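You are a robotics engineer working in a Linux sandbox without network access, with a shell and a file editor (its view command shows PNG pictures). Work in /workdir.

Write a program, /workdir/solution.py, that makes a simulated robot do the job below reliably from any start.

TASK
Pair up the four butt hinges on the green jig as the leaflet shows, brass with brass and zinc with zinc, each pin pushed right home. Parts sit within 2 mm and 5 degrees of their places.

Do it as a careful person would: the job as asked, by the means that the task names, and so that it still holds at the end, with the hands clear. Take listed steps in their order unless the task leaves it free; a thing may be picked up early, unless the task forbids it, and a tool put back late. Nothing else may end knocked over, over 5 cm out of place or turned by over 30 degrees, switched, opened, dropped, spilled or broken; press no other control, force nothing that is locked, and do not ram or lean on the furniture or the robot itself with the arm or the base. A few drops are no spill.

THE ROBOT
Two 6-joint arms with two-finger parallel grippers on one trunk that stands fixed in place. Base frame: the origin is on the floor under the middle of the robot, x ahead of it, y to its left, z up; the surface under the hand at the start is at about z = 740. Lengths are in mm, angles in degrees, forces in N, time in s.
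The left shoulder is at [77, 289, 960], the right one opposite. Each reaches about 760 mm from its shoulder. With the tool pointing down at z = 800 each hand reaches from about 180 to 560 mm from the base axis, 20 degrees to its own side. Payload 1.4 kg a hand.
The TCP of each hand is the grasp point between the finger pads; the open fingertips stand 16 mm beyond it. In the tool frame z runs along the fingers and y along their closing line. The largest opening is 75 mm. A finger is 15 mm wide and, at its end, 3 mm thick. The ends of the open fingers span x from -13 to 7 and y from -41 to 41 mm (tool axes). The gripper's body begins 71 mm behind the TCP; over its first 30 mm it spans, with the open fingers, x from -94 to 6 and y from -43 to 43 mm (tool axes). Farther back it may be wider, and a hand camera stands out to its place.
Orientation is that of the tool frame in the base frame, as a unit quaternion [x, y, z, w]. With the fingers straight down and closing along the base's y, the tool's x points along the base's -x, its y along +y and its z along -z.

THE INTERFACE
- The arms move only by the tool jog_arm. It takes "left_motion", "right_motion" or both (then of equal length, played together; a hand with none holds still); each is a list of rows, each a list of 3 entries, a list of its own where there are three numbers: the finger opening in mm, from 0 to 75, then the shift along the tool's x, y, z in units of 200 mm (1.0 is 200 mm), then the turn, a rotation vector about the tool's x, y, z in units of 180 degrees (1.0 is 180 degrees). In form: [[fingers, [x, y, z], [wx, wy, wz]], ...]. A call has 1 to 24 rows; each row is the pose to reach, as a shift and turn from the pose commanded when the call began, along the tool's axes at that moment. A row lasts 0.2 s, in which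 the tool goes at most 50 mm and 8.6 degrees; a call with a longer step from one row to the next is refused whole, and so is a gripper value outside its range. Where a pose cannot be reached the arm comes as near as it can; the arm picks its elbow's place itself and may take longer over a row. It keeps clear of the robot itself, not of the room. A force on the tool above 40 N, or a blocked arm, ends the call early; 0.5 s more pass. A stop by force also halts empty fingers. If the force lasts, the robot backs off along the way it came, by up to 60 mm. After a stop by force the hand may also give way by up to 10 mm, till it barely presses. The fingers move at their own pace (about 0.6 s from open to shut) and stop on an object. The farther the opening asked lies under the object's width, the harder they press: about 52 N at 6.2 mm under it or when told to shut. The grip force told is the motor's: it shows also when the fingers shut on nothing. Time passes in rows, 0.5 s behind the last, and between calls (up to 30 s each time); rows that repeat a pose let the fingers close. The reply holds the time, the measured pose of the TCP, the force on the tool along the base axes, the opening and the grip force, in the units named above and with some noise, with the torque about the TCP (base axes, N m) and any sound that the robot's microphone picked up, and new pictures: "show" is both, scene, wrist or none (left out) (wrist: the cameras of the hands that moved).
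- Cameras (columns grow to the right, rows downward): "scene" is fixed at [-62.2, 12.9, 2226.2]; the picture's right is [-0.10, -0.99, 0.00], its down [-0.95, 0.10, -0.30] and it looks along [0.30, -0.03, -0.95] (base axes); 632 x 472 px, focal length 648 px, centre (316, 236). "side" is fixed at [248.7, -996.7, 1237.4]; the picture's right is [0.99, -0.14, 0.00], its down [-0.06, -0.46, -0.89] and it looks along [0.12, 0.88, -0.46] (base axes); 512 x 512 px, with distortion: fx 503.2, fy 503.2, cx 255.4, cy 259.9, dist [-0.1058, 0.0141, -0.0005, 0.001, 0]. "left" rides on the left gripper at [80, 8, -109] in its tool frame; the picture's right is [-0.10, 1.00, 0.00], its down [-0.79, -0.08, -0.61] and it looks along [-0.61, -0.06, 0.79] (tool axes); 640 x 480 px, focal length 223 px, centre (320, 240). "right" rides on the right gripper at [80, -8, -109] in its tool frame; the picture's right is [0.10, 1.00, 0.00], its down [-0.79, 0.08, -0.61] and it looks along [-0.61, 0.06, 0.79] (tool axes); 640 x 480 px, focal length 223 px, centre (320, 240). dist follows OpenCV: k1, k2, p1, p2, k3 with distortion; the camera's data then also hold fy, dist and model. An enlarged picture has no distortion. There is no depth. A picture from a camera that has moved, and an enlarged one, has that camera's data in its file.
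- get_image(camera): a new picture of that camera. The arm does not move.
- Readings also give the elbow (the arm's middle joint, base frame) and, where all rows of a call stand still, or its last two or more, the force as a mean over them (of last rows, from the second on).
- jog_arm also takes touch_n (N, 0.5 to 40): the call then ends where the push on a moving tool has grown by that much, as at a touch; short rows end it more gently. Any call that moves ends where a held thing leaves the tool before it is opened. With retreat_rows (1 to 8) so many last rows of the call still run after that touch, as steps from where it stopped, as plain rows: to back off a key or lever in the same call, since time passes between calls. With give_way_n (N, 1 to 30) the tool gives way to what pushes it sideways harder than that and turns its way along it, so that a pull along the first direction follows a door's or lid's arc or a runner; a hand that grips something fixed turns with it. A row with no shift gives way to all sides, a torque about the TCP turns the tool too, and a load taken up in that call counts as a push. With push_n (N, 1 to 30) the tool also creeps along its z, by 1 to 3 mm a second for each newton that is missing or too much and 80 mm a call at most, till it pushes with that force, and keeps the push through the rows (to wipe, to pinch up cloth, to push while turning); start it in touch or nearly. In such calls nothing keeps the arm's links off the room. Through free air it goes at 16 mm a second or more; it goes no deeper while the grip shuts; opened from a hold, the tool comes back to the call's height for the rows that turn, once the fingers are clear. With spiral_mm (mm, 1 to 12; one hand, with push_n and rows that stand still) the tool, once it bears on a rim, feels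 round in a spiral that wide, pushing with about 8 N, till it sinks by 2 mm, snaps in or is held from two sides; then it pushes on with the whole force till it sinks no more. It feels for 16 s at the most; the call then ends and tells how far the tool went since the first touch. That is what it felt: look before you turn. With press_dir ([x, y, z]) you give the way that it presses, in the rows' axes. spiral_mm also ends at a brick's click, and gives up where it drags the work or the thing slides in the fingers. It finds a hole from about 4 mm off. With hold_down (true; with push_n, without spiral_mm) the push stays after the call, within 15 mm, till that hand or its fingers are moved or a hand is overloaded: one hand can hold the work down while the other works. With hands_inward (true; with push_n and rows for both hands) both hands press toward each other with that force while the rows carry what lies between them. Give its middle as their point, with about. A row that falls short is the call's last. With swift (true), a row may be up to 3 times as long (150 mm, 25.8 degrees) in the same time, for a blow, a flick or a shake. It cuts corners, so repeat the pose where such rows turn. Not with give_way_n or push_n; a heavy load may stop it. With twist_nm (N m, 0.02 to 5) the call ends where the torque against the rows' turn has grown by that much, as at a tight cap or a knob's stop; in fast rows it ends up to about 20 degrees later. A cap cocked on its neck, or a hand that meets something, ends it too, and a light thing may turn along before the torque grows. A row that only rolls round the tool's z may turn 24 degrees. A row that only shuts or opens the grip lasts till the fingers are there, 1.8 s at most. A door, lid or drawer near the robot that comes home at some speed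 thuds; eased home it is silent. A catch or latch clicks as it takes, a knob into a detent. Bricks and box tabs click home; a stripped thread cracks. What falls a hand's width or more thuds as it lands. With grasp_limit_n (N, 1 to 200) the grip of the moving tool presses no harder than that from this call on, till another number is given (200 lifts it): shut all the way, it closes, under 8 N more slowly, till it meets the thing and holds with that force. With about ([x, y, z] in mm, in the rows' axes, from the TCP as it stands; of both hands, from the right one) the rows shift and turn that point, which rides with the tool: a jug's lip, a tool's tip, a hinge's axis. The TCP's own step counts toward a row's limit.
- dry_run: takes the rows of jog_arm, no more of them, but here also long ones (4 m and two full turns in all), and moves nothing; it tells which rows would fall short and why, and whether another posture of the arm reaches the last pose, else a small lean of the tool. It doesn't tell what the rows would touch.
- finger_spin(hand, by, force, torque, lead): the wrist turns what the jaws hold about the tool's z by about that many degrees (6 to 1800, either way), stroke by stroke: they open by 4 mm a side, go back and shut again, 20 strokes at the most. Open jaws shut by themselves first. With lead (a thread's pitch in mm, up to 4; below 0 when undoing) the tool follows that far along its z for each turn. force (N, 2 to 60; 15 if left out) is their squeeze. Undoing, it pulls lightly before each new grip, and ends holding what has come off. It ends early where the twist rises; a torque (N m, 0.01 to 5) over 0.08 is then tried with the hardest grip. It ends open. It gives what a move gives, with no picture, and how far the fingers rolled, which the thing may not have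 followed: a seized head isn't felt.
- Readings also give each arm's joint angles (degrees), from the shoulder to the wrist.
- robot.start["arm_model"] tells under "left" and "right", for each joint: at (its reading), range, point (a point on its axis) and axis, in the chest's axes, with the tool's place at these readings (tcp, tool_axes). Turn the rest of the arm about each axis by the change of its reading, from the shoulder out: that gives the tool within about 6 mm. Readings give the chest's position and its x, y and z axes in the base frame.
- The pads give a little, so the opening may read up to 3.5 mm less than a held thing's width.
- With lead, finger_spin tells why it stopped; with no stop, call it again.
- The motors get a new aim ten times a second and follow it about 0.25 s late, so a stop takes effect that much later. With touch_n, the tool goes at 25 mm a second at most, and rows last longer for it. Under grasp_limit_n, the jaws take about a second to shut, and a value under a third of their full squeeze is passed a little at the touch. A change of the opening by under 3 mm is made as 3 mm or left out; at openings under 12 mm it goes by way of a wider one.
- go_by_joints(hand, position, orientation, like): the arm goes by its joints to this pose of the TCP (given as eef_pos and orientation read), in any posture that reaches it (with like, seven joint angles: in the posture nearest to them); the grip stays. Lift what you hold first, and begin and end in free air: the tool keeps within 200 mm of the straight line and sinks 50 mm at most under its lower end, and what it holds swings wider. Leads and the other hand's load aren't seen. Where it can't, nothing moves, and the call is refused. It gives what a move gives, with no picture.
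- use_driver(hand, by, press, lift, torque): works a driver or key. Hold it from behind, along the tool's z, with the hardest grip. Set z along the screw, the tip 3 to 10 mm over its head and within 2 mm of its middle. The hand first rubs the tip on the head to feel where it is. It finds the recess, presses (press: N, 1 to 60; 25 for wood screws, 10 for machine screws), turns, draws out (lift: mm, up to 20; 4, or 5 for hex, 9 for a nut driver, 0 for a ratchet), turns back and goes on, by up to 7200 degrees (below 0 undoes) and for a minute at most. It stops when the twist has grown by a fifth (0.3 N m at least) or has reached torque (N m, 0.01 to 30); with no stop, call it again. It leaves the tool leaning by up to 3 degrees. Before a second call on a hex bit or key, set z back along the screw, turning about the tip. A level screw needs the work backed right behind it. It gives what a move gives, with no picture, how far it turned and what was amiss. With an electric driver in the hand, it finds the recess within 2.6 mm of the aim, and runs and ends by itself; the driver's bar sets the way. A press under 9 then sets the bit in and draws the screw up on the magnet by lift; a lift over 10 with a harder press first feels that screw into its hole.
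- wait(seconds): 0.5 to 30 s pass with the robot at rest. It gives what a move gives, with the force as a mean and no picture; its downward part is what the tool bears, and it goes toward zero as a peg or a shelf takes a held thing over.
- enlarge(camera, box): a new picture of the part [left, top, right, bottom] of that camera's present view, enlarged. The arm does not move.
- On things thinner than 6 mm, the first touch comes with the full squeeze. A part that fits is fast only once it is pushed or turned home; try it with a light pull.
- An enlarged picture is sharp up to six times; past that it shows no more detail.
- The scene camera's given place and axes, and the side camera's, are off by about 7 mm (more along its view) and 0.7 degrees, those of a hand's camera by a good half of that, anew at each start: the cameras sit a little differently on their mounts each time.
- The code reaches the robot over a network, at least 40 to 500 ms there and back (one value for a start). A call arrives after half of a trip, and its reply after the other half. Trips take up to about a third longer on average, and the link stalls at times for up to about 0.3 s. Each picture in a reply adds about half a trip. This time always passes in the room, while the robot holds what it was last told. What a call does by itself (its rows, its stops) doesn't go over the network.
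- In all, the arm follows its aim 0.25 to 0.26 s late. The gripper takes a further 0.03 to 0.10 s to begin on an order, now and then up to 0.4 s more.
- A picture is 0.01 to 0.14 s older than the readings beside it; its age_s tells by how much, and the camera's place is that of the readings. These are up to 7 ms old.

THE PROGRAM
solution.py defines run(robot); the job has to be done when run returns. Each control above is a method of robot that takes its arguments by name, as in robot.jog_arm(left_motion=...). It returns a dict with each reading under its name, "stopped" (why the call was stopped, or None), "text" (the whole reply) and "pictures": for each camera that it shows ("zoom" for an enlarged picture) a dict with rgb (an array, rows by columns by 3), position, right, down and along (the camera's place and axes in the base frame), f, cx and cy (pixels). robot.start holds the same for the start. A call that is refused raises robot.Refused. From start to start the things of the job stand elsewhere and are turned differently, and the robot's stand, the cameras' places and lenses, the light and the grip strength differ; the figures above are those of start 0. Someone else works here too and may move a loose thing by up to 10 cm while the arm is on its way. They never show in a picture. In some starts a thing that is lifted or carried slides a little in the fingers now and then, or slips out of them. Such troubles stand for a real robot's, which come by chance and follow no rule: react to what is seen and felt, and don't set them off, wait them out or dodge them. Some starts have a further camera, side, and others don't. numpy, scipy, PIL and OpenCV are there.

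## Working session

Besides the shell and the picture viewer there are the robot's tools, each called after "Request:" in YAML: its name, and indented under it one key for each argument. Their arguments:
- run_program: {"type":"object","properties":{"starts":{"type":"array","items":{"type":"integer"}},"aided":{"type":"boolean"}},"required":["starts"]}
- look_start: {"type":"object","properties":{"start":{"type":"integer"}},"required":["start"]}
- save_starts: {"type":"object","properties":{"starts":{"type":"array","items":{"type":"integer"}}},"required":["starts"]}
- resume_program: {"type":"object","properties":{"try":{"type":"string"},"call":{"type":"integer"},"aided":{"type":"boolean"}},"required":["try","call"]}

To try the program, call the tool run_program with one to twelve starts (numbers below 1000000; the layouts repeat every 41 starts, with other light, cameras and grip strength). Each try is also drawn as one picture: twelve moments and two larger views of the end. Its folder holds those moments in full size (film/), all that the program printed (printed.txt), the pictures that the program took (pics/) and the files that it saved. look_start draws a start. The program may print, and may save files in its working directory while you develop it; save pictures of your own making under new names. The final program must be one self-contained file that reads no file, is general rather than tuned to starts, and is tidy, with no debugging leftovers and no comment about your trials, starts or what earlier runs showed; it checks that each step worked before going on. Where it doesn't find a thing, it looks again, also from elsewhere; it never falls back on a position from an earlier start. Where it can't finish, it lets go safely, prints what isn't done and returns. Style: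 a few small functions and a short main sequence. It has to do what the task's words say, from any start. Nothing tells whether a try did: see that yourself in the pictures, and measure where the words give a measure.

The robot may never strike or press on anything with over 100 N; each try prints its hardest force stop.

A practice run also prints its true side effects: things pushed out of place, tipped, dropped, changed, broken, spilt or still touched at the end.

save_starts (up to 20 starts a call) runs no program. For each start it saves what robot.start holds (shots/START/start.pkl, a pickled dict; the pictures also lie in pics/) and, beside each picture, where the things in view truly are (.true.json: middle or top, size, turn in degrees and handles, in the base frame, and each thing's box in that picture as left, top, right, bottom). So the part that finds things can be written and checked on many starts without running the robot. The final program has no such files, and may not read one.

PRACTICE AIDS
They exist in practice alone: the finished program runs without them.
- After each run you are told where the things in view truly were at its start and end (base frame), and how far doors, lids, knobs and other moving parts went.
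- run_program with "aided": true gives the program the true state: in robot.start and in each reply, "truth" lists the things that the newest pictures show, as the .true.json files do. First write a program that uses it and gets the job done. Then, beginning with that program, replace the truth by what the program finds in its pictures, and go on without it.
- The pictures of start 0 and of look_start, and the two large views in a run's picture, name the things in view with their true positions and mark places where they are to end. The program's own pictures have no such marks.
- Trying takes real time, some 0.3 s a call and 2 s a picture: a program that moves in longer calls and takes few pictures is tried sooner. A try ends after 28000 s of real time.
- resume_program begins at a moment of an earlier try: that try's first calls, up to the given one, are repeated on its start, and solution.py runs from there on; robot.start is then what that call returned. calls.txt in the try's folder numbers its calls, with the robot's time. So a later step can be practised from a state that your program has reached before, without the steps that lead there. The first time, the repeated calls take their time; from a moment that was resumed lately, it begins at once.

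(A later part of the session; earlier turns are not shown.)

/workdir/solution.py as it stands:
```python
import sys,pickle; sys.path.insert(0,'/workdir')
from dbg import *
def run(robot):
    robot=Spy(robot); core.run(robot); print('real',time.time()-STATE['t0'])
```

```bash
cd /workdir && sed -n 420,780p final_solution.py
```

```text
    half = size / 2 * np.clip((np.ptp(pixels, axis=0) / size).max(), 1 / 6, 0.99)
    centre = np.clip((pixels.min(0) + pixels.max(0)) / 2, half, size - half)
    box = [int(round(value)) for value in (*(centre - half), *(centre + half))]
    return robot.enlarge(camera=camera, box=box)["pictures"]["zoom"]


def patch(pose, dx, dy):
    """The corners of a rectangle round a pose."""
    return apply(pose, list(product((-dx, dx), (-dy, dy), (0,))))


# ---------------------------------------------------------------- moving

JOINTS = [0, 1, 3, 4, 5, 6]                                   # the readings that belong to real joints
STIFFNESS = np.array([80, 80, 80, 15, 10, 10]) * 1000.0       # N mm per radian
FRICTION = np.radians([0.33, 0.9, 0.5, 0.35, 0.45, 0.5])      # how far each joint's aim leads before it slips
MARGIN = np.radians([[5, -5], [8, -5], [24, -8], [5, -8], [15, -15], [8, -8]])
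DOWN = frame(pitch=180)                                       # fingers down, closing along y


def between(a, b):
    """The poses that lead from a to b, in steps that are short enough for a row."""
    shift, turn = (inv(a) @ b)[:3, 3], np.radians(turn_of(inv(a) @ b))
    count = int(max(norm(shift) / 45, np.degrees(norm(turn)) / 8)) + 1
    return [a @ rigid(spin(share * turn), share * shift) for share in np.arange(1, count + 1) / count]


class Arm:
    """One arm. Its poses are the readings, corrected by the errors that its camera has seen."""

    def __init__(self, robot, side):
        self.robot, self.side, self.sign = robot, side, 1 if side == "left" else -1
        model, chest = robot.start["arm_model"][side], np.array(robot.start["chest position"])
        self.zero, self.limits = (np.radians(model[key])[JOINTS] for key in ("at", "range"))
        self.axes, self.pivots = np.array(model["axis"])[JOINTS], np.array(model["point"])[JOINTS] + chest
        self.axes /= norm(self.axes, axis=1, keepdims=True)
        self.tool = rigid(Rotation.from_matrix(np.array(model["tool_axes"]).T).as_matrix(), model["tcp"] + chest)
        self.twist = np.zeros(3)        # how far the wrist's joints truly stand from their readings
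        self.opening = 75.0
        self.read(robot.start)
        self.mount = inv(self.pose) @ camera_pose(robot.start["pictures"][side])
        self.aim, self.lead = self.joints, np.zeros(6)

    def forward(self, joints):
        """The tool's poses and Jacobians for rows of joint angles."""
        joints = np.atleast_2d(joints)
        pose, axes, pivots = np.tile(np.eye(4), (len(joints), 1, 1)), [], []
        for axis, pivot, angle in zip(self.axes, self.pivots, (joints - self.zero).T):
            axes.append(pose[:, :3, :3] @ axis)
            pivots.append(pose[:, :3, :3] @ pivot + pose[:, :3, 3])
            step = np.tile(np.eye(4), (len(joints), 1, 1))
            step[:, :3, :3] = spin(angle[:, None] * axis)
            step[:, :3, 3] = pivot - step[:, :3, :3] @ pivot
            pose = pose @ step
        pose = pose @ self.tool
        return pose, np.concatenate([np.cross(axes, pose[:, :3, 3] - pivots), axes], 2).transpose(1, 2, 0)

    def corrected(self, poses, jacobians):
        poses = poses.copy()
        poses[:, :3, :3] = spin(jacobians[:, 3:, 3:] @ self.twist) @ poses[:, :3, :3]
        return poses

    def solve(self, goals, correct=True):
        """Joint angles for some poses, and which of the poses are within easy reach."""
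        goals = np.reshape(goals, (-1, 4, 4))
        joints = np.tile(np.radians([0, 40, 85, 50, 90, 0]), (len(goals), 1))
        for _ in range(18):
            poses, jacobians = self.forward(joints)
            poses = self.corrected(poses, jacobians) if correct else poses
            turn = turn_of(goals[:, :3, :3] @ poses[:, :3, :3].transpose(0, 2, 1))
            miss = np.c_[goals[:, :3, 3] - poses[:, :3, 3], np.radians(turn)]
            step = np.linalg.solve(jacobians + 1e-6 * np.eye(6), miss[..., None])[..., 0]
            joints += step / np.maximum(1, np.abs(step).max(1, keepdims=True) / 0.5)
            joints[:, :5] = np.clip(joints[:, :5], *self.limits[:5].T)
            joints[:, 5] = (joints[:, 5] + np.pi) % (2 * np.pi) - np.pi
        low, high = (self.limits + MARGIN).T
        return joints, (norm(miss, axis=1) < 0.1) & ((joints > low) & (joints < high)).all(1)

    def read(self, reply):
        self.reply = reply
        read = rigid(Rotation.from_quat(reply[self.side + "_orientation"]).as_matrix(), reply[self.side + "_eef_pos"])
        self.gap = reply[self.side + "_finger_gap"]
        self.joints = self.solve(read, correct=False)[0][0]
        self.pose = self.corrected(read[None], self.forward(self.joints)[1])[0]

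    def true_up(self, turn):
        """Take in that the hand truly stands turned by this much; return the change of its pose."""
        before = self.pose
        self.twist += np.linalg.solve(self.forward(self.joints)[1][0, 3:, 3:], turn)
        self.read(self.reply)
        return self.pose @ inv(before)

    def play(self, aims, straighten=0.0):
        """Send the motors' aim through rows of joint angles; False if the arm was stopped."""
        path, goals = [self.forward(self.aim + self.lead)[0][0]], self.forward(aims)[0]
        goals[:, :3, 3] += straighten
        for goal in goals:
            path += between(path[-1], goal)
        for first in range(0, len(path) - 1, 24):
            steps = inv(path[first]) @ path[first + 1:first + 25]
            rows = [[self.opening, list(step[:3, 3] / 200), list(turn_of(step) / 180)] for step in steps]
            self.read(self.robot.jog_arm(**{self.side + "_motion": rows}))
            if self.reply["stopped"]:
                self.aim, self.lead = self.joints, np.zeros(6)
                return False
        return True

    def skirt(self, points, ends):
        """Bend a path so that it comes no nearer to the shoulder than its ends are."""
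        out, room = (points - self.pivots[0]) * (1, 1, 0), min(330, *norm((ends - self.pivots[0])[:, :2], axis=1))
        return points + out * np.maximum(0, room / norm(out, axis=1, keepdims=True) - 1)

    def move(self, goal, speed=40.0, force=(0, 0, 0)):
        """Go straight to a pose, at up to speed mm a row, and bear on what is there with a force."""
        end = self.solve(goal)[0][0]
        end = end + self.forward(end)[1][0, :3].T @ force / STIFFNESS
        lead = np.where(np.abs(end - self.aim) > FRICTION, np.sign(end - self.aim) * FRICTION, self.lead)
        ends = self.forward([self.aim, end])[0][:, :3, 3]
        count = int(max(norm(ends[1] - ends[0]) / speed, np.degrees(norm(end - self.aim)) / 5)) + 1
        share = np.arange(1, count + 1)[:, None] / count
        aims = self.aim + share * (end - self.aim)
        straighten = self.skirt(ends[0] + share * (ends[1] - ends[0]), ends) - self.forward(aims)[0][:, :3, 3]
        if self.play(aims + lead, straighten):
            self.aim, self.lead = end, lead

    def approach(self, goal, way, trust=1.0):
        """Come to a pose with each joint moving as it will when the tool goes on along a way.

        Friction then acts the same each time, so that the miss can be taken out of the next move, as far as
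        it is trusted to recur.
        """
        end = self.solve(goal)[0][0]
        rate = np.linalg.solve(self.forward(end)[1][0], np.r_[way, 0, 0, 0])
        lead = np.sign(rate + 0.0003) * FRICTION
        left = np.r_[1, np.linspace(1, 0, 8) ** 2][:, None]
        aims = end + lead - left * (2.5 * lead + np.sign(lead) * np.radians(0.9) + 5 * rate)
        if self.play(np.vstack([(self.aim + self.lead + aims[0]) / 2, aims])):
            self.aim, self.lead = end + trust * (self.joints - end), lead

    def nudge(self, force):
        """Bear a little more one way for a moment."""
        more = force @ self.forward(self.aim)[1][0, :3] / STIFFNESS
        self.play(self.aim + self.lead + np.outer([0.25, 0.5, 0.75, 1, 1, 0.5, 0], more))

    def rise(self, height, speed=15.0):
        self.move(frame(z=max(0.0, height - self.pose[2, 3])) @ self.pose, speed)

    def reach(self, goal, speed):
        """Move through free air, and make sure that the hand gets there."""
        for _ in range(2):
            self.move(goal, speed)
            if self.reply["stopped"]:
                raise Trouble(self.reply["stopped"])
            if norm((self.pose - goal)[:3, 3]) < 25:
                return
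            self.aim = self.joints
        raise Trouble("the hand does not get there")

    def travel(self, goal):
        """Go to a pose over the top of the things on the bench."""
        height = max(goal[2, 3], TABLE + 80)
        if self.pose[2, 3] < height - 15:
            self.rise(height)
        self.reach(frame(z=height - goal[2, 3]) @ goal, 30.0)
        if height > goal[2, 3]:
            self.reach(goal, 15.0)

    def grip(self, opening):
        self.opening = float(opening)
        self.play([self.aim + self.lead] * 3)

    def holds(self):
        return self.opening == 0 and 2 < self.gap < 18

    def park(self):
        self.aim = self.joints
        self.rise(TABLE + 130, 30)
        self.move(frame(150, 560 * self.sign, TABLE + 200, yaw=65 * self.sign) @ DOWN)

    def look(self, points):
        camera = self.pose @ self.mount
        return View(enlarged(self.robot, self.side, camera, points), camera, finger_shape(self.gap).at(self.pose))


# ---------------------------------------------------------------- the bench

MIDDLE = {"two": frame(y=19.5), "one": frame(y=-19.5), "pin": frame(30), "rest": frame()}
LYING = {"two": frame(), "one": frame(), "pin": frame(z=7)}                            # on a flat top
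HOME = {"two": frame(), "one": frame(), "pin": frame(-HALF_LENGTH, 0, KNUCKLE)}       # in a station's frame
TRUNK = Shape(solids=[block((-200, 172), (-440, 440), (TABLE, 870))])
Part = namedtuple("Part", "kind pose score")


class Bench:
    """What is known of the work: the jig, the parts that sit on it, and the loose ones."""

    def __init__(self, robot, span):
        self.robot, self.camera = robot, camera_pose(robot.start["pictures"]["scene"])
        self.fitted, self.loose, self.astray = set(), [], {}
        guess = frame(490, 0, TABLE + JIG_HEIGHT)
        view = self.look(guess, span + 30, span + 230)
        starts = view.search(JIG, guess, span, np.arange(-(span // 17), span // 17 + 1), 4, cell=2.0)
        self.jig, score = max((view.find(JIG, start, stray=LEVEL) for start in starts), key=lambda fit: fit[1])
        if score < 0.3:
            raise Trouble("the jig is not in sight")
        sight = (self.jig - self.camera)[:3, 3]
        self.shift(sight * (TABLE + JIG_HEIGHT - self.jig[2, 3]) / sight[2])

    def shift(self, by):
        """Take in that the camera, and so the jig, truly stands this much off."""
        self.jig, self.camera = frame(*by) @ self.jig, frame(*by) @ self.camera

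    def look(self, pose, dx, dy):
        return View(enlarged(self.robot, "scene", self.camera, patch(pose, dx, dy)), self.camera)

    def work(self):
        """The jig with the parts on it, in its own frame."""
        return sum((SHAPES[kind].at(station(number) @ HOME[kind]) for kind, number in self.fitted), JIG)

    def side(self, sign):
        return frame(self.jig[0, 3], self.jig[1, 3] + 270 * sign, TABLE)

    def survey(self, sign):
        """Find the leaves and the rest on one side of the bench."""
        view = self.look(self.side(sign), 290, 330)
        found = [part for kind in ("two", "one", "rest") for part in hunt(view, kind, self.side(sign), 330)]
        self.loose = distinct(part for part in found if part.score > (0.35 if part.kind == "rest" else 0.5)
                              and self.is_off_jig(centre(part), 0))
        return view

    def is_off_jig(self, spot, room):
        x, y = apply(inv(self.jig), spot[:3, 3])[:2]
        return abs(x - 8) > 46 + room or abs(y) > 225 + room

    def is_free(self, spot):
        """Is there room to lay a leaf down here?"""
        return spot[0, 3] > 285 and self.is_off_jig(spot, 48) and all(
            apart(spot, centre(part)) > 92 + 20 * (part.kind == "rest") for part in self.loose)

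    def strays(self, view, kind, spot, span, levels=(0,)):
        """Parts that have fallen near a spot: on the bench, or at a higher level on the jig."""
        homes = [self.jig @ station(number) @ HOME[kind] @ MIDDLE[kind] for done, number in self.fitted if done == kind]
        found = []
        for level in levels:
            parts = hunt(view, kind, frame(z=level) @ spot @ LYING[kind], span, range(0, 360, 5), 2.0, TILTED)
            found += [part for part in parts
                      if centre(part)[0, 3] > 215 and self.is_off_jig(centre(part), 0) == (level == 0)]
        return [part for part in found if all(norm(offset(home, centre(part))[[0, 1, 5]]) > 12 for home in homes)]

    def obstacles(self, part):
        others = [SHAPES[other.kind].at(other.pose) for other in self.loose if apart(centre(other), centre(part)) > 50]
        return sum(others, self.work().at(self.jig))


def centre(part):
    return part.pose @ MIDDLE[part.kind]


def hunt(view, kind, plane, span, yaws=range(0, 360, 6), cell=2.0, stray=FLAT):
    """What may be parts of one kind that lie on a plane."""
    starts = view.search(SHAPES[kind], plane, span, yaws, 6, cell=cell)
    return [Part(kind, *view.recognise(kind, start, stray=stray)) for start in starts]


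def distinct(parts):
    """Of the parts that would lie in the same place, the one that fits best."""
    kept = []
    for part in sorted(parts, key=lambda part: -part.score):
        room = {"pin": 20, "rest": 60}.get(part.kind, 40)
        if all(apart(centre(part), centre(other)) > max(room, 60 * (other.kind == "rest")) for other in kept):
            kept.append(part)
    return kept


def find_mount(arm, least):
    """Learn where the hand's camera sits, from where it sees the open fingers."""
    view = arm.look(apply(arm.pose, list(product((-30, 10), (-48, 48), (-25, 20)))))
    view.screen = NOTHING
    starts = [arm.pose @ frame(*shift) for shift in product((-10, -5, 0, 5, 10), (-7, 0, 7), (-12, -4, 4, 12))]
    fingers, score = view.best(finger_shape(arm.gap), starts, SHIFTED, reaches=WIDE)
    if score < least:
        raise Trouble(f"the {arm.side} hand does not see both its fingers")
    arm.mount = inv(fingers) @ arm.pose @ arm.mount


def calibrate(arm, bench, height, least):
    """Over the jig, learn how the hand and its camera truly stand."""
    spot = station(1.5 - 1.5 * arm.sign)
    arm.opening = 60.0
    arm.travel(bench.jig @ spot @ frame(-25, 0, height, pitch=-20) @ DOWN)
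    find_mount(arm, least)
    view = arm.look(patch(bench.jig @ spot @ frame(y=-30 * arm.sign), 70, 120))
    guesses = [bench.jig @ spot @ frame(0, 0, 0, 0, *lean) @ inv(spot) for lean in product((0, -3, 3), repeat=2)]
    starts = [start for guess in guesses for start in view.search(JIG, guess, 45, range(-6, 7, 2), 3, cell=1.5)]
    seen, score = view.best(JIG, starts, reaches=WIDE)
    if score < 0.5:
        raise Trouble(f"the {arm.side} hand does not see the jig")
    arm.jig = arm.true_up(np.radians(turn_of(bench.jig @ inv(seen)))) @ seen
    arm.park()


# ---------------------------------------------------------------- planning a grasp

OPEN = 28.0                 # the fingers' opening round a knuckle or a pin's head
HAND = np.array([(x, side * y, z) for side in (1, -1) for x, y, z in (
    (6, 17, 16), (-7, 17, 16), (6, 20, 3), (-17, 18, 3), (6, 22, -10), (-27, 20, -10), (6, 30, -28), (-45, 24, -28),
    (6, 40, -45), (-62, 30, -45), (12, 48, -62), (-94, 48, -62), (75, 20, -100), (105, 20, -115))])


def grasps(kind):
    """Ways to hold a part, as the tool's poses in its frame, and how awkward each is."""
    poses, costs = [], []
    spots = {"two": (24, -25), "one": (0,), "pin": (0,)}[kind]
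    for spot, flip, tilt, roll in product(spots, (0, 180), range(-10, 45, 5), (0, 6, -6, 12, -12)):
        depth = 5.5 if kind == "pin" else KNUCKLE - PLATE - 8.5 * abs(np.sin(np.radians(roll)))
        inset = (depth - 6 * np.sin(np.radians(abs(tilt)))) / np.cos(np.radians(tilt))
        axis = frame(tilt / 6 - 12) if kind == "pin" else frame(spot, 0, KNUCKLE)
        poses.append(axis @ frame(roll=roll) @ frame(yaw=flip, pitch=-tilt) @ DOWN @ frame(z=inset - FINGERTIP))
        costs.append(((tilt - 15) / 12) ** 2 + (roll / 5) ** 2 + (spot * (flip - 90) > 0))
    return np.array(poses), np.array(costs)


def strain(arm, tools, obstacles=NOTHING):
    """How hard it is to come down to each of the tool's poses; infinite where it can't be done."""
    joints, low = arm.solve(tools)
    high = arm.solve(frame(z=45) @ tools)[1]
    points = np.einsum("nij,kj->nki", tools[:, :3, :3], HAND) + tools[:, None, :3, 3]
    stretch = (np.maximum(0, 58 - np.degrees(joints[:, 2])) / 13) ** 2
    touches = obstacles.contains(points, 2.0).sum(1) + obstacles.contains(points, -2.0).sum(1)
    blocked, cramped = (TRUNK.contains(points, margin).any(1) for margin in (3.0, 10.0))
    return np.where(low & high & ~blocked, stretch + 20 * touches + 1.5 * cramped, np.inf)


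def plan(arm, bench, part, goals):
    """The best grasp for taking a part to its goals, and where to lay it down on the way, if anywhere."""
    holds, costs = grasps(part.kind)
    obstacles = bench.obstacles(part)
    taking = costs + strain(arm, part.pose @ holds, obstacles)
    fitting = np.max([strain(arm, goal @ holds) for goal in goals], 0)
    direct = taking + fitting
    best = (direct.min(), holds[direct.argmin()], None)
    if best[0] > (30 if part.kind == "pin" else 5) + (costs + fitting).min():
        first, second = np.argsort(taking)[:12], np.argsort(costs + fitting)[:12]
        spots = [frame(*centre(part)[:2, 3], TABLE)] + [
            frame(bench.jig[0, 3] + x, bench.jig[1, 3] + y * arm.sign, TABLE)
            for x in (-100, -140, -180, -50, 0) for y in range(80, 460, 40)]
        spots = [spot for spot in spots if bench.is_free(spot)]
        for spot in sorted(spots, key=lambda spot: apart(spot, centre(part)))[:14]:
            lying = LYING[part.kind] @ inv(MIDDLE[part.kind])
            lays = np.array([spot @ frame(yaw=yaw) @ lying for yaw in range(0, 360, 20)])
            tools = (lays[:, None] @ holds[np.r_[first, second]]).reshape(-1, 4, 4)
            both = strain(arm, tools, obstacles).reshape(len(lays), 2, -1) + (taking[first], (costs + fitting)[second])
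            total = both.min(2).sum(1) + 3 + apart(spot, centre(part)) / 100
            total += [(yaw_of(lay) / 120) ** 2 for lay in lays]
            if total.min() < best[0]:
                best = (total.min(), holds[first[both[total.argmin(), 0].argmin()]], lays[total.argmin()])
    if not np.isfinite(best[0]):
        raise Trouble("there is no way to grasp it")
    return best[1:]
```

```bash
cd /workdir && sed -n 780,1107p final_solution.py; cp final_solution.py solution.py; python3 lint.py solution.py; cat check.py
```

```text
# ---------------------------------------------------------------- handling the parts

# For each part: where it waits before its home, which point has to hit, and how far that may be off.
ENTRY = {"two": (frame(z=10), frame(y=36), (1.1, 1.1, 3, 2, 2, 1.2)),
         "one": (frame(z=18), frame(), (0.7, 1.1, 3, 2, 2, 1.2)),
         "pin": (frame(-PIN_LENGTH - 6), frame(PIN_LENGTH), (5, 1.2, 1.2, 180, 1.5, 1.5))}
SEATED = np.array([1.2, 1.2, 1.5, 3, 3, 1.5])
# How a leaf is lowered: to which height, with what force, jogged by which forces, and how near to its home.
ONTO_PEGS = (0, 1.5, (2, 3.5), SEATED)
STAGES = {"two": [ONTO_PEGS], "one": [(9.5, 0, (1.3, 2.3), (1.6, 2.2, 12.4, 3, 3, 2)), ONTO_PEGS]}
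YAWS = (-6, -3, 0, 3, 6)
METALS = ("brass", "brass", "zinc", "zinc")
NAMES = {"two": "two-knuckle leaf", "one": "one-knuckle leaf", "pin": "pin"}


def locate(arm, kind, guess, span):
    """Find a loose part with the hand's camera, also if it leans on something."""
    view, fits = arm.look(patch(guess @ MIDDLE[kind], 42 + span, 32 + span)), []
    turns = [(0, 0, 0), (0, 20, 0), (0, -20, 0)] + ([(180, 0, 0)] if kind == "pin" else [(0, 0, 20), (0, 0, -20)])
    for rise, turn in product((0, 14, -12, 28), turns):
        start = frame(z=rise) @ guess @ MIDDLE[kind] @ frame(0, 0, 0, *turn) @ inv(MIDDLE[kind])
        fits.append(view.recognise(kind, start, span, YAWS))
        if fits[-1][1] > 0.67:
            break
    pose, score = max(fits, key=lambda fit: fit[1])
    if score < 0.58:
        raise Missing("it is not where it was")
    return pose


def pick(arm, kind, pose, hold):
    """Take a part with this grasp and lift it; return its pose in the hand."""
    arm.approach(frame(z=18) @ pose @ hold, (0, 0, -1))
    pose = locate(arm, kind, pose, 6)
    arm.move(pose @ hold, 4.0, force=(0, 0, 0 if kind == "pin" else -0.7))
    arm.grip(0)
    arm.taken = arm.pose
    arm.move(frame(z=60) @ pose @ hold, 8.0)
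    return in_hand(arm, kind, inv(hold))


def in_hand(arm, kind, held, view=None, screen=NOTHING):
    """The pose of the held part in the hand."""
    if not arm.holds():
        raise Trouble("it is not in the fingers")
    guess = arm.pose @ held
    view = view or arm.look(patch(guess @ MIDDLE[kind], 50, 40))
    pose, score = view.find(SHAPES[kind], guess, 5, (-3, 0, 3), screen=screen)
    if score < 0.35:
        raise Trouble("it does not sit right in the fingers")
    return inv(arm.pose) @ pose


def look_at_station(arm, kind, number):
    spot = arm.jig @ station(number)
    area = patch(spot @ frame(y=-40 * arm.sign), 55, 110) if kind == "pin" else patch(spot, 55, 85)
    return arm.look(np.vstack([area, patch(arm.pose @ frame(z=10), 20, 20)]))


def find_home(arm, bench, view, kind, number, pose, span=0):
    """Find the jig in a view that shows a part at this pose; return the part's home."""
    work, screen = bench.work(), SHAPES[kind].at(pose)
    jig, score = view.find(work, arm.jig, span, screen=screen)
    if score < 0.52:
        guesses = [frame(z=rise) @ arm.jig for rise in (0, -8, 8)]
        starts = [start for guess in guesses for start in view.search(work, guess, 20, (-3, 0, 3), 3, screen, 1.5)]
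        jig, score = view.best(work, [jig] + guesses + starts, screen=screen, reaches=WIDE)
    if score < 0.4:
        raise Trouble("the hand does not see the jig")
    arm.jig = jig
    return jig @ station(number) @ HOME[kind]


def observe(arm, bench, kind, number, held, span=0):
    """From one picture: the part's home, and its pose in the hand."""
    view = look_at_station(arm, kind, number)
    held = in_hand(arm, kind, held, view, bench.work().at(arm.jig) if kind == "pin" else NOTHING)
    home = find_home(arm, bench, view, kind, number, arm.pose @ held, span)
    if kind == "one" and not 2 < offset(home, arm.pose @ held)[2] < 15.5:      # while not bearing on its mate
        mate, score = view.find(SHAPES["two"], home, 20, YAWS, screen=SHAPES[kind].at(arm.pose @ held))
        if score < 0.4 or not (offset(home, mate) < 1.6 * SEATED).all():
            bench.fitted.remove(("two", number))
            bench.astray["two", number] = Part("two", mate, score)
            raise Trouble("the other leaf has come off its pegs")
    return home, held


def inspect(arm, bench, kind, number):
    """From above a station: a part's home, and where the part lies that was left there."""
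    view, guess = look_at_station(arm, kind, number), arm.jig @ station(number) @ HOME[kind]
    home = find_home(arm, bench, view, kind, number, guess, 6)
    if kind == "pin":
        starts = [home @ frame(-x) for x in range(0, 72, 3)]
        pose, score = view.best(PIN_IN_BORE, starts, AXIAL, bench.work().at(arm.jig))
    else:
        pose, score = view.find(SHAPES[kind], home, 8, YAWS)
    if score < 0.35:
        raise Trouble("it is not at its station")
    return home, pose


def steer(arm, bench, kind, number, held, aside):
    """Bring the held part, by sight, to just before the place where it has to slip in."""
    before, nose, allowed = ENTRY[kind]
    home, way = arm.jig @ station(number) @ HOME[kind], -before[:3, 3] / norm(before[:3, 3])
    before = frame(*aside) @ before
    for room, trust in [(7, 1.0), (0, 0.6), (0, 0.45)] + [(0, 0.35)] * 4:
        arm.approach(home @ before @ frame(*-room * way) @ inv(held), way, trust)
        home, held = observe(arm, bench, kind, number, held, 10)
        excess = offset(home @ before @ nose, arm.pose @ held @ nose) - allowed
        if not room and excess.max() < 0:
            break
    if excess[:3].max() > 5:
        raise Trouble("the hand does not get there")
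    return home, held


def let_go(arm):
    arm.grip(OPEN - 4)
    arm.move(frame(z=45) @ arm.pose, 10.0)


def lay_down(arm, kind, held, pose):
    arm.travel(frame(z=30) @ pose @ inv(held))
    arm.move(pose @ inv(in_hand(arm, kind, held)), 4.0, force=(0, 0, -3.0))
    let_go(arm)


def lower(arm, bench, kind, number, held, aside):
    """Lower a leaf, and jog it where it catches; if it does not go down, lift it again and return its miss."""
    home, held = steer(arm, bench, kind, number, held, aside)
    for height, press, jogs, allowed in STAGES[kind]:
        arm.move(home @ frame(*aside) @ frame(z=height) @ inv(held), 3.0, force=(0, 0, -press))
        for jog in (*jogs, None):
            home, held = observe(arm, bench, kind, number, held)
            if (offset(home, arm.pose @ held) < allowed).all():
                break
            miss = (inv(home) @ arm.pose @ held)[:3, 3] * (1, 1, 0)
            if jog is None or norm(miss) > 2.3:
                arm.move(home @ frame(z=20) @ inv(held), 4.0)
                return miss
            arm.nudge(-jog * home[:3, :3] @ miss / norm(miss))
    return None


def seat_leaf(arm, bench, kind, number, held):
    """Set a leaf on its pegs."""
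    arm.travel(arm.jig @ station(number) @ frame(z=40) @ inv(held))
    aside = np.array([-0.3 if kind == "one" else 0, 0, 0])      # aim short: soft joints yield outward
    for _ in range(8):
        miss = lower(arm, bench, kind, number, held, aside)
        if miss is None:
            break
        aside = np.clip(aside - 0.3 * np.clip(miss, -1.5, 1.5), -1.0, 1.0)
    else:
        raise Trouble("it does not go onto its pegs")
    let_go(arm)
    home, pose = inspect(arm, bench, kind, number)
    if not (offset(home, pose) < SEATED).all():
        bench.astray[kind, number] = Part(kind, pose, 1.0)
        raise Trouble("it does not lie flat on its pegs")


def seat_pin(arm, bench, kind, number, held):
    """Start a pin in its bore and push it home."""
    started, tip, clear = frame(13 - PIN_LENGTH), frame(PIN_LENGTH), frame(-PIN_LENGTH - 18)
    arm.travel(arm.jig @ station(number) @ HOME[kind] @ clear @ inv(held))
    aside = np.array([0, 0, 2.0])          # aim high: soft joints let the tip sag
    for _ in range(5):
        home, held = steer(arm, bench, kind, number, held, aside)
        arm.move(home @ frame(*aside) @ started @ inv(held), 3.0)
        with suppress(Trouble):
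            if arm.holds():
                home, held = observe(arm, bench, kind, number, held)
            miss = (inv(home @ started @ tip) @ arm.pose @ held @ tip)[:3, 3]
            if not arm.holds() or (np.abs(miss) < (8, 5, 6)).all():
                break
            aside = np.clip(aside - np.clip(miss, -3.5, 3.5) * (0, 0.25, 0.35), (0, -2.2, -1), (0, 2.2, 4.5))
        arm.move(home @ clear @ inv(held), 5.0)
    else:
        raise Trouble("it does not find the bore")
    push_home(arm, bench, number, home, held)


def push_home(arm, bench, number, home, held):
    """Push a pin that has started in its bore, till its head is seen against the knuckle."""
    for depth in (-42, -20):
        if arm.holds():
            arm.move(home @ frame(depth) @ inv(held), 4.0, force=(0, 0, -0.5))
            with suppress(Trouble):
                home = find_home(arm, bench, look_at_station(arm, "pin", number), "pin", number, arm.pose @ held)
    for force, allowed in ((6, 1.0), (8, 1.5), (10, 1.7), (10, 1.7)):
        for push in (force, 3):
            if arm.holds():
                arm.move(home @ inv(held), 4.0, force=(push, 0, -0.5))
        let_go(arm)
        home, pose = inspect(arm, bench, "pin", number)
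        if offset(home, pose)[0] < allowed:
            return
        arm.approach(frame(z=18) @ pose @ inv(held), (0, 0, -1))
        arm.move(pose @ inv(held), 4.0)
        arm.grip(0)
    let_go(arm)
    print(f"Not done: the pin of station {number + 1} is in its bore, but not right home")


def sightings(arm, bench, kind, survey):
    """Views in which to seek a part, the likeliest first, what each seems to show, and the least score to trust."""
    yield survey, [part for part in bench.loose if part.kind == kind], 0.5
    for rest in (part for part in bench.loose if (part.kind, kind) == ("rest", "pin")):
        view = bench.look(rest.pose, 70, 70)
        yield view, hunt(view, kind, rest.pose @ frame(z=REST_HEIGHT), 60, (-4, 0, 4, 176, 180, 184), 1.0), 0.36
    spots = [frame(x, y * arm.sign, TABLE) for y in (250, 50, 450) for x in (340, 520, 700)]
    for spot in spots:
        view = bench.look(spot, 140, 140)
        yield view, bench.strays(view, kind, spot, 110), 0.48
    for spot in spots:
        if arm.solve(frame(z=170) @ spot @ DOWN)[1][0]:
            arm.opening = 75.0
            arm.travel(frame(z=170) @ spot @ DOWN)
            view = arm.look(patch(spot, 140, 140))
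            yield view, bench.strays(view, kind, spot, 110), 0.52


def candidates(arm, bench, kind, number, surveys):
    """Where a part may lie: first of all where one has turned up since the first survey, or was left astray."""
    if len(surveys) > 1:
        parts = bench.strays(surveys[-1].since(surveys[0]), kind, bench.side(arm.sign), 330, (0, JIG_HEIGHT + 4))
        yield from (part for part in distinct(parts)[:1] if part.score > 0.3)
    if (kind, number) in bench.astray:
        yield bench.astray[kind, number]
    for view, parts, least in sightings(arm, bench, kind, surveys[-1]):
        parts = [part for part in distinct(parts)
                 if part.score > least and view.metal(SHAPES[kind], part.pose) == METALS[number]]
        yield from sorted(parts, key=lambda part: apart(part.pose, bench.jig))


def fetch(arm, bench, part, home):
    """Take a part so that it can go to its home, if need be by way of a better place on the bench."""
    bench.loose = [other for other in bench.loose if other.kind == "rest" or apart(centre(other), centre(part)) > 30]
    for _ in range(5):
        hold, lay = plan(arm, bench, part, [home, home @ ENTRY[part.kind][0]])
        arm.opening = OPEN
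        arm.travel(frame(z=45) @ part.pose @ hold)
        pose = locate(arm, part.kind, part.pose, 22)
        if offset(part.pose, pose)[[2, 4, 5] if part.kind == "pin" else [2, 3, 4, 5]].max() < 10:
            held = pick(arm, part.kind, pose, hold)
            if lay is None:
                return held
            lay_down(arm, part.kind, held, pose := lay)
        part = part._replace(pose=pose)
    raise Trouble("there is no good way to grasp it")


def withdraw(arm):
    """Put back what the hand still holds, and take the hand out of the way."""
    if arm.holds():
        arm.rise(TABLE + 80)
        arm.move(frame(z=60) @ arm.taken, 20.0)
        arm.move(arm.taken, 6.0, force=(0, 0, -1.0))
    if arm.opening == 0:
        let_go(arm)
    arm.park()


def fit_part(arm, bench, kind, number):
    """Bring one part to its place on the jig, trying again where a step does not work."""
    surveys, tried = [], []
    for _ in range(12):
        if kind == "one" and ("two", number) not in bench.fitted:
            fit_part(arm, bench, "two", number)
            if ("two", number) not in bench.fitted:
                return
            surveys = []
        try:
            surveys.append(bench.survey(arm.sign))
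            part = next((part for part in candidates(arm, bench, kind, number, surveys)
                         if sum(norm((centre(part) - spot)[:3, 3]) < 10 for spot in tried) < 4), None)
            if part is None:
                return
            tried.append(centre(part))
            held = fetch(arm, bench, part, arm.jig @ station(number) @ HOME[kind])
            (seat_pin if kind == "pin" else seat_leaf)(arm, bench, kind, number, held)
            bench.fitted.add((kind, number))
            return
        except (*FAULTS, arm.robot.Refused) as trouble:
            print(f"station {number + 1}, {METALS[number]} {NAMES[kind]}: {trouble}")
            if isinstance(trouble, Missing):
                tried.append(tried[-1])
        finally:
            withdraw(arm)


def prepare(robot, arms):
    """Clear the view, find the jig, and let each hand learn its own errors."""
    for span, height, least in ((170, 60, 0.7), (170, 80, 0.65), (260, 70, 0.6), (260, 50, 0.35)):
        try:
            for arm in arms:
                arm.park()
            bench = Bench(robot, span)
            for arm in arms:
                calibrate(arm, bench, height, least)
            if apart(bench.jig, Bench(robot, span).jig) > 5:
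                raise Trouble("the jig has moved")
            bench.shift(((arms[0].jig + arms[1].jig) / 2 - bench.jig)[:3, 3])
            return bench
        except (*FAULTS, robot.Refused) as trouble:
            print(trouble)
    for arm in arms:
        arm.park()
    return None


def run(robot):
    arms = [Arm(robot, "left"), Arm(robot, "right")]
    bench = prepare(robot, arms)
    if bench is None:
        print("Not done: no hinge is paired up")
        return
    stations = [0, 1, 2, 3]
    for kind in ("two", "one", "pin"):
        for number in stations:
            fit_part(arms[number // 2], bench, kind, number)
        stations = [number for number in stations if (kind, number) in bench.fitted]
    for kind, number in product(NAMES, range(4)):
        if (kind, number) not in bench.fitted:
            print(f"Not done: the {METALS[number]} {NAMES[kind]} of station {number + 1}")
undefined set()
# usage: check.py RUN  -> troubles, stops and printed lines
import sys,glob,os
for d in sorted(glob.glob('runs/%s*'%sys.argv[1])):
    t=open(d+'/printed.txt').read().strip().splitlines()
    if os.path.exists(d+'/out.txt'): t+=[l.strip()[:130] for l in open(d+'/out.txt') if l.startswith(('station','Not','the ','   STOP'))]
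    print(d[5:], ' | '.join(t)[:700])
```

```bash
cd /workdir && cmp solution.py final_solution.py
```

```text
(no output)
```

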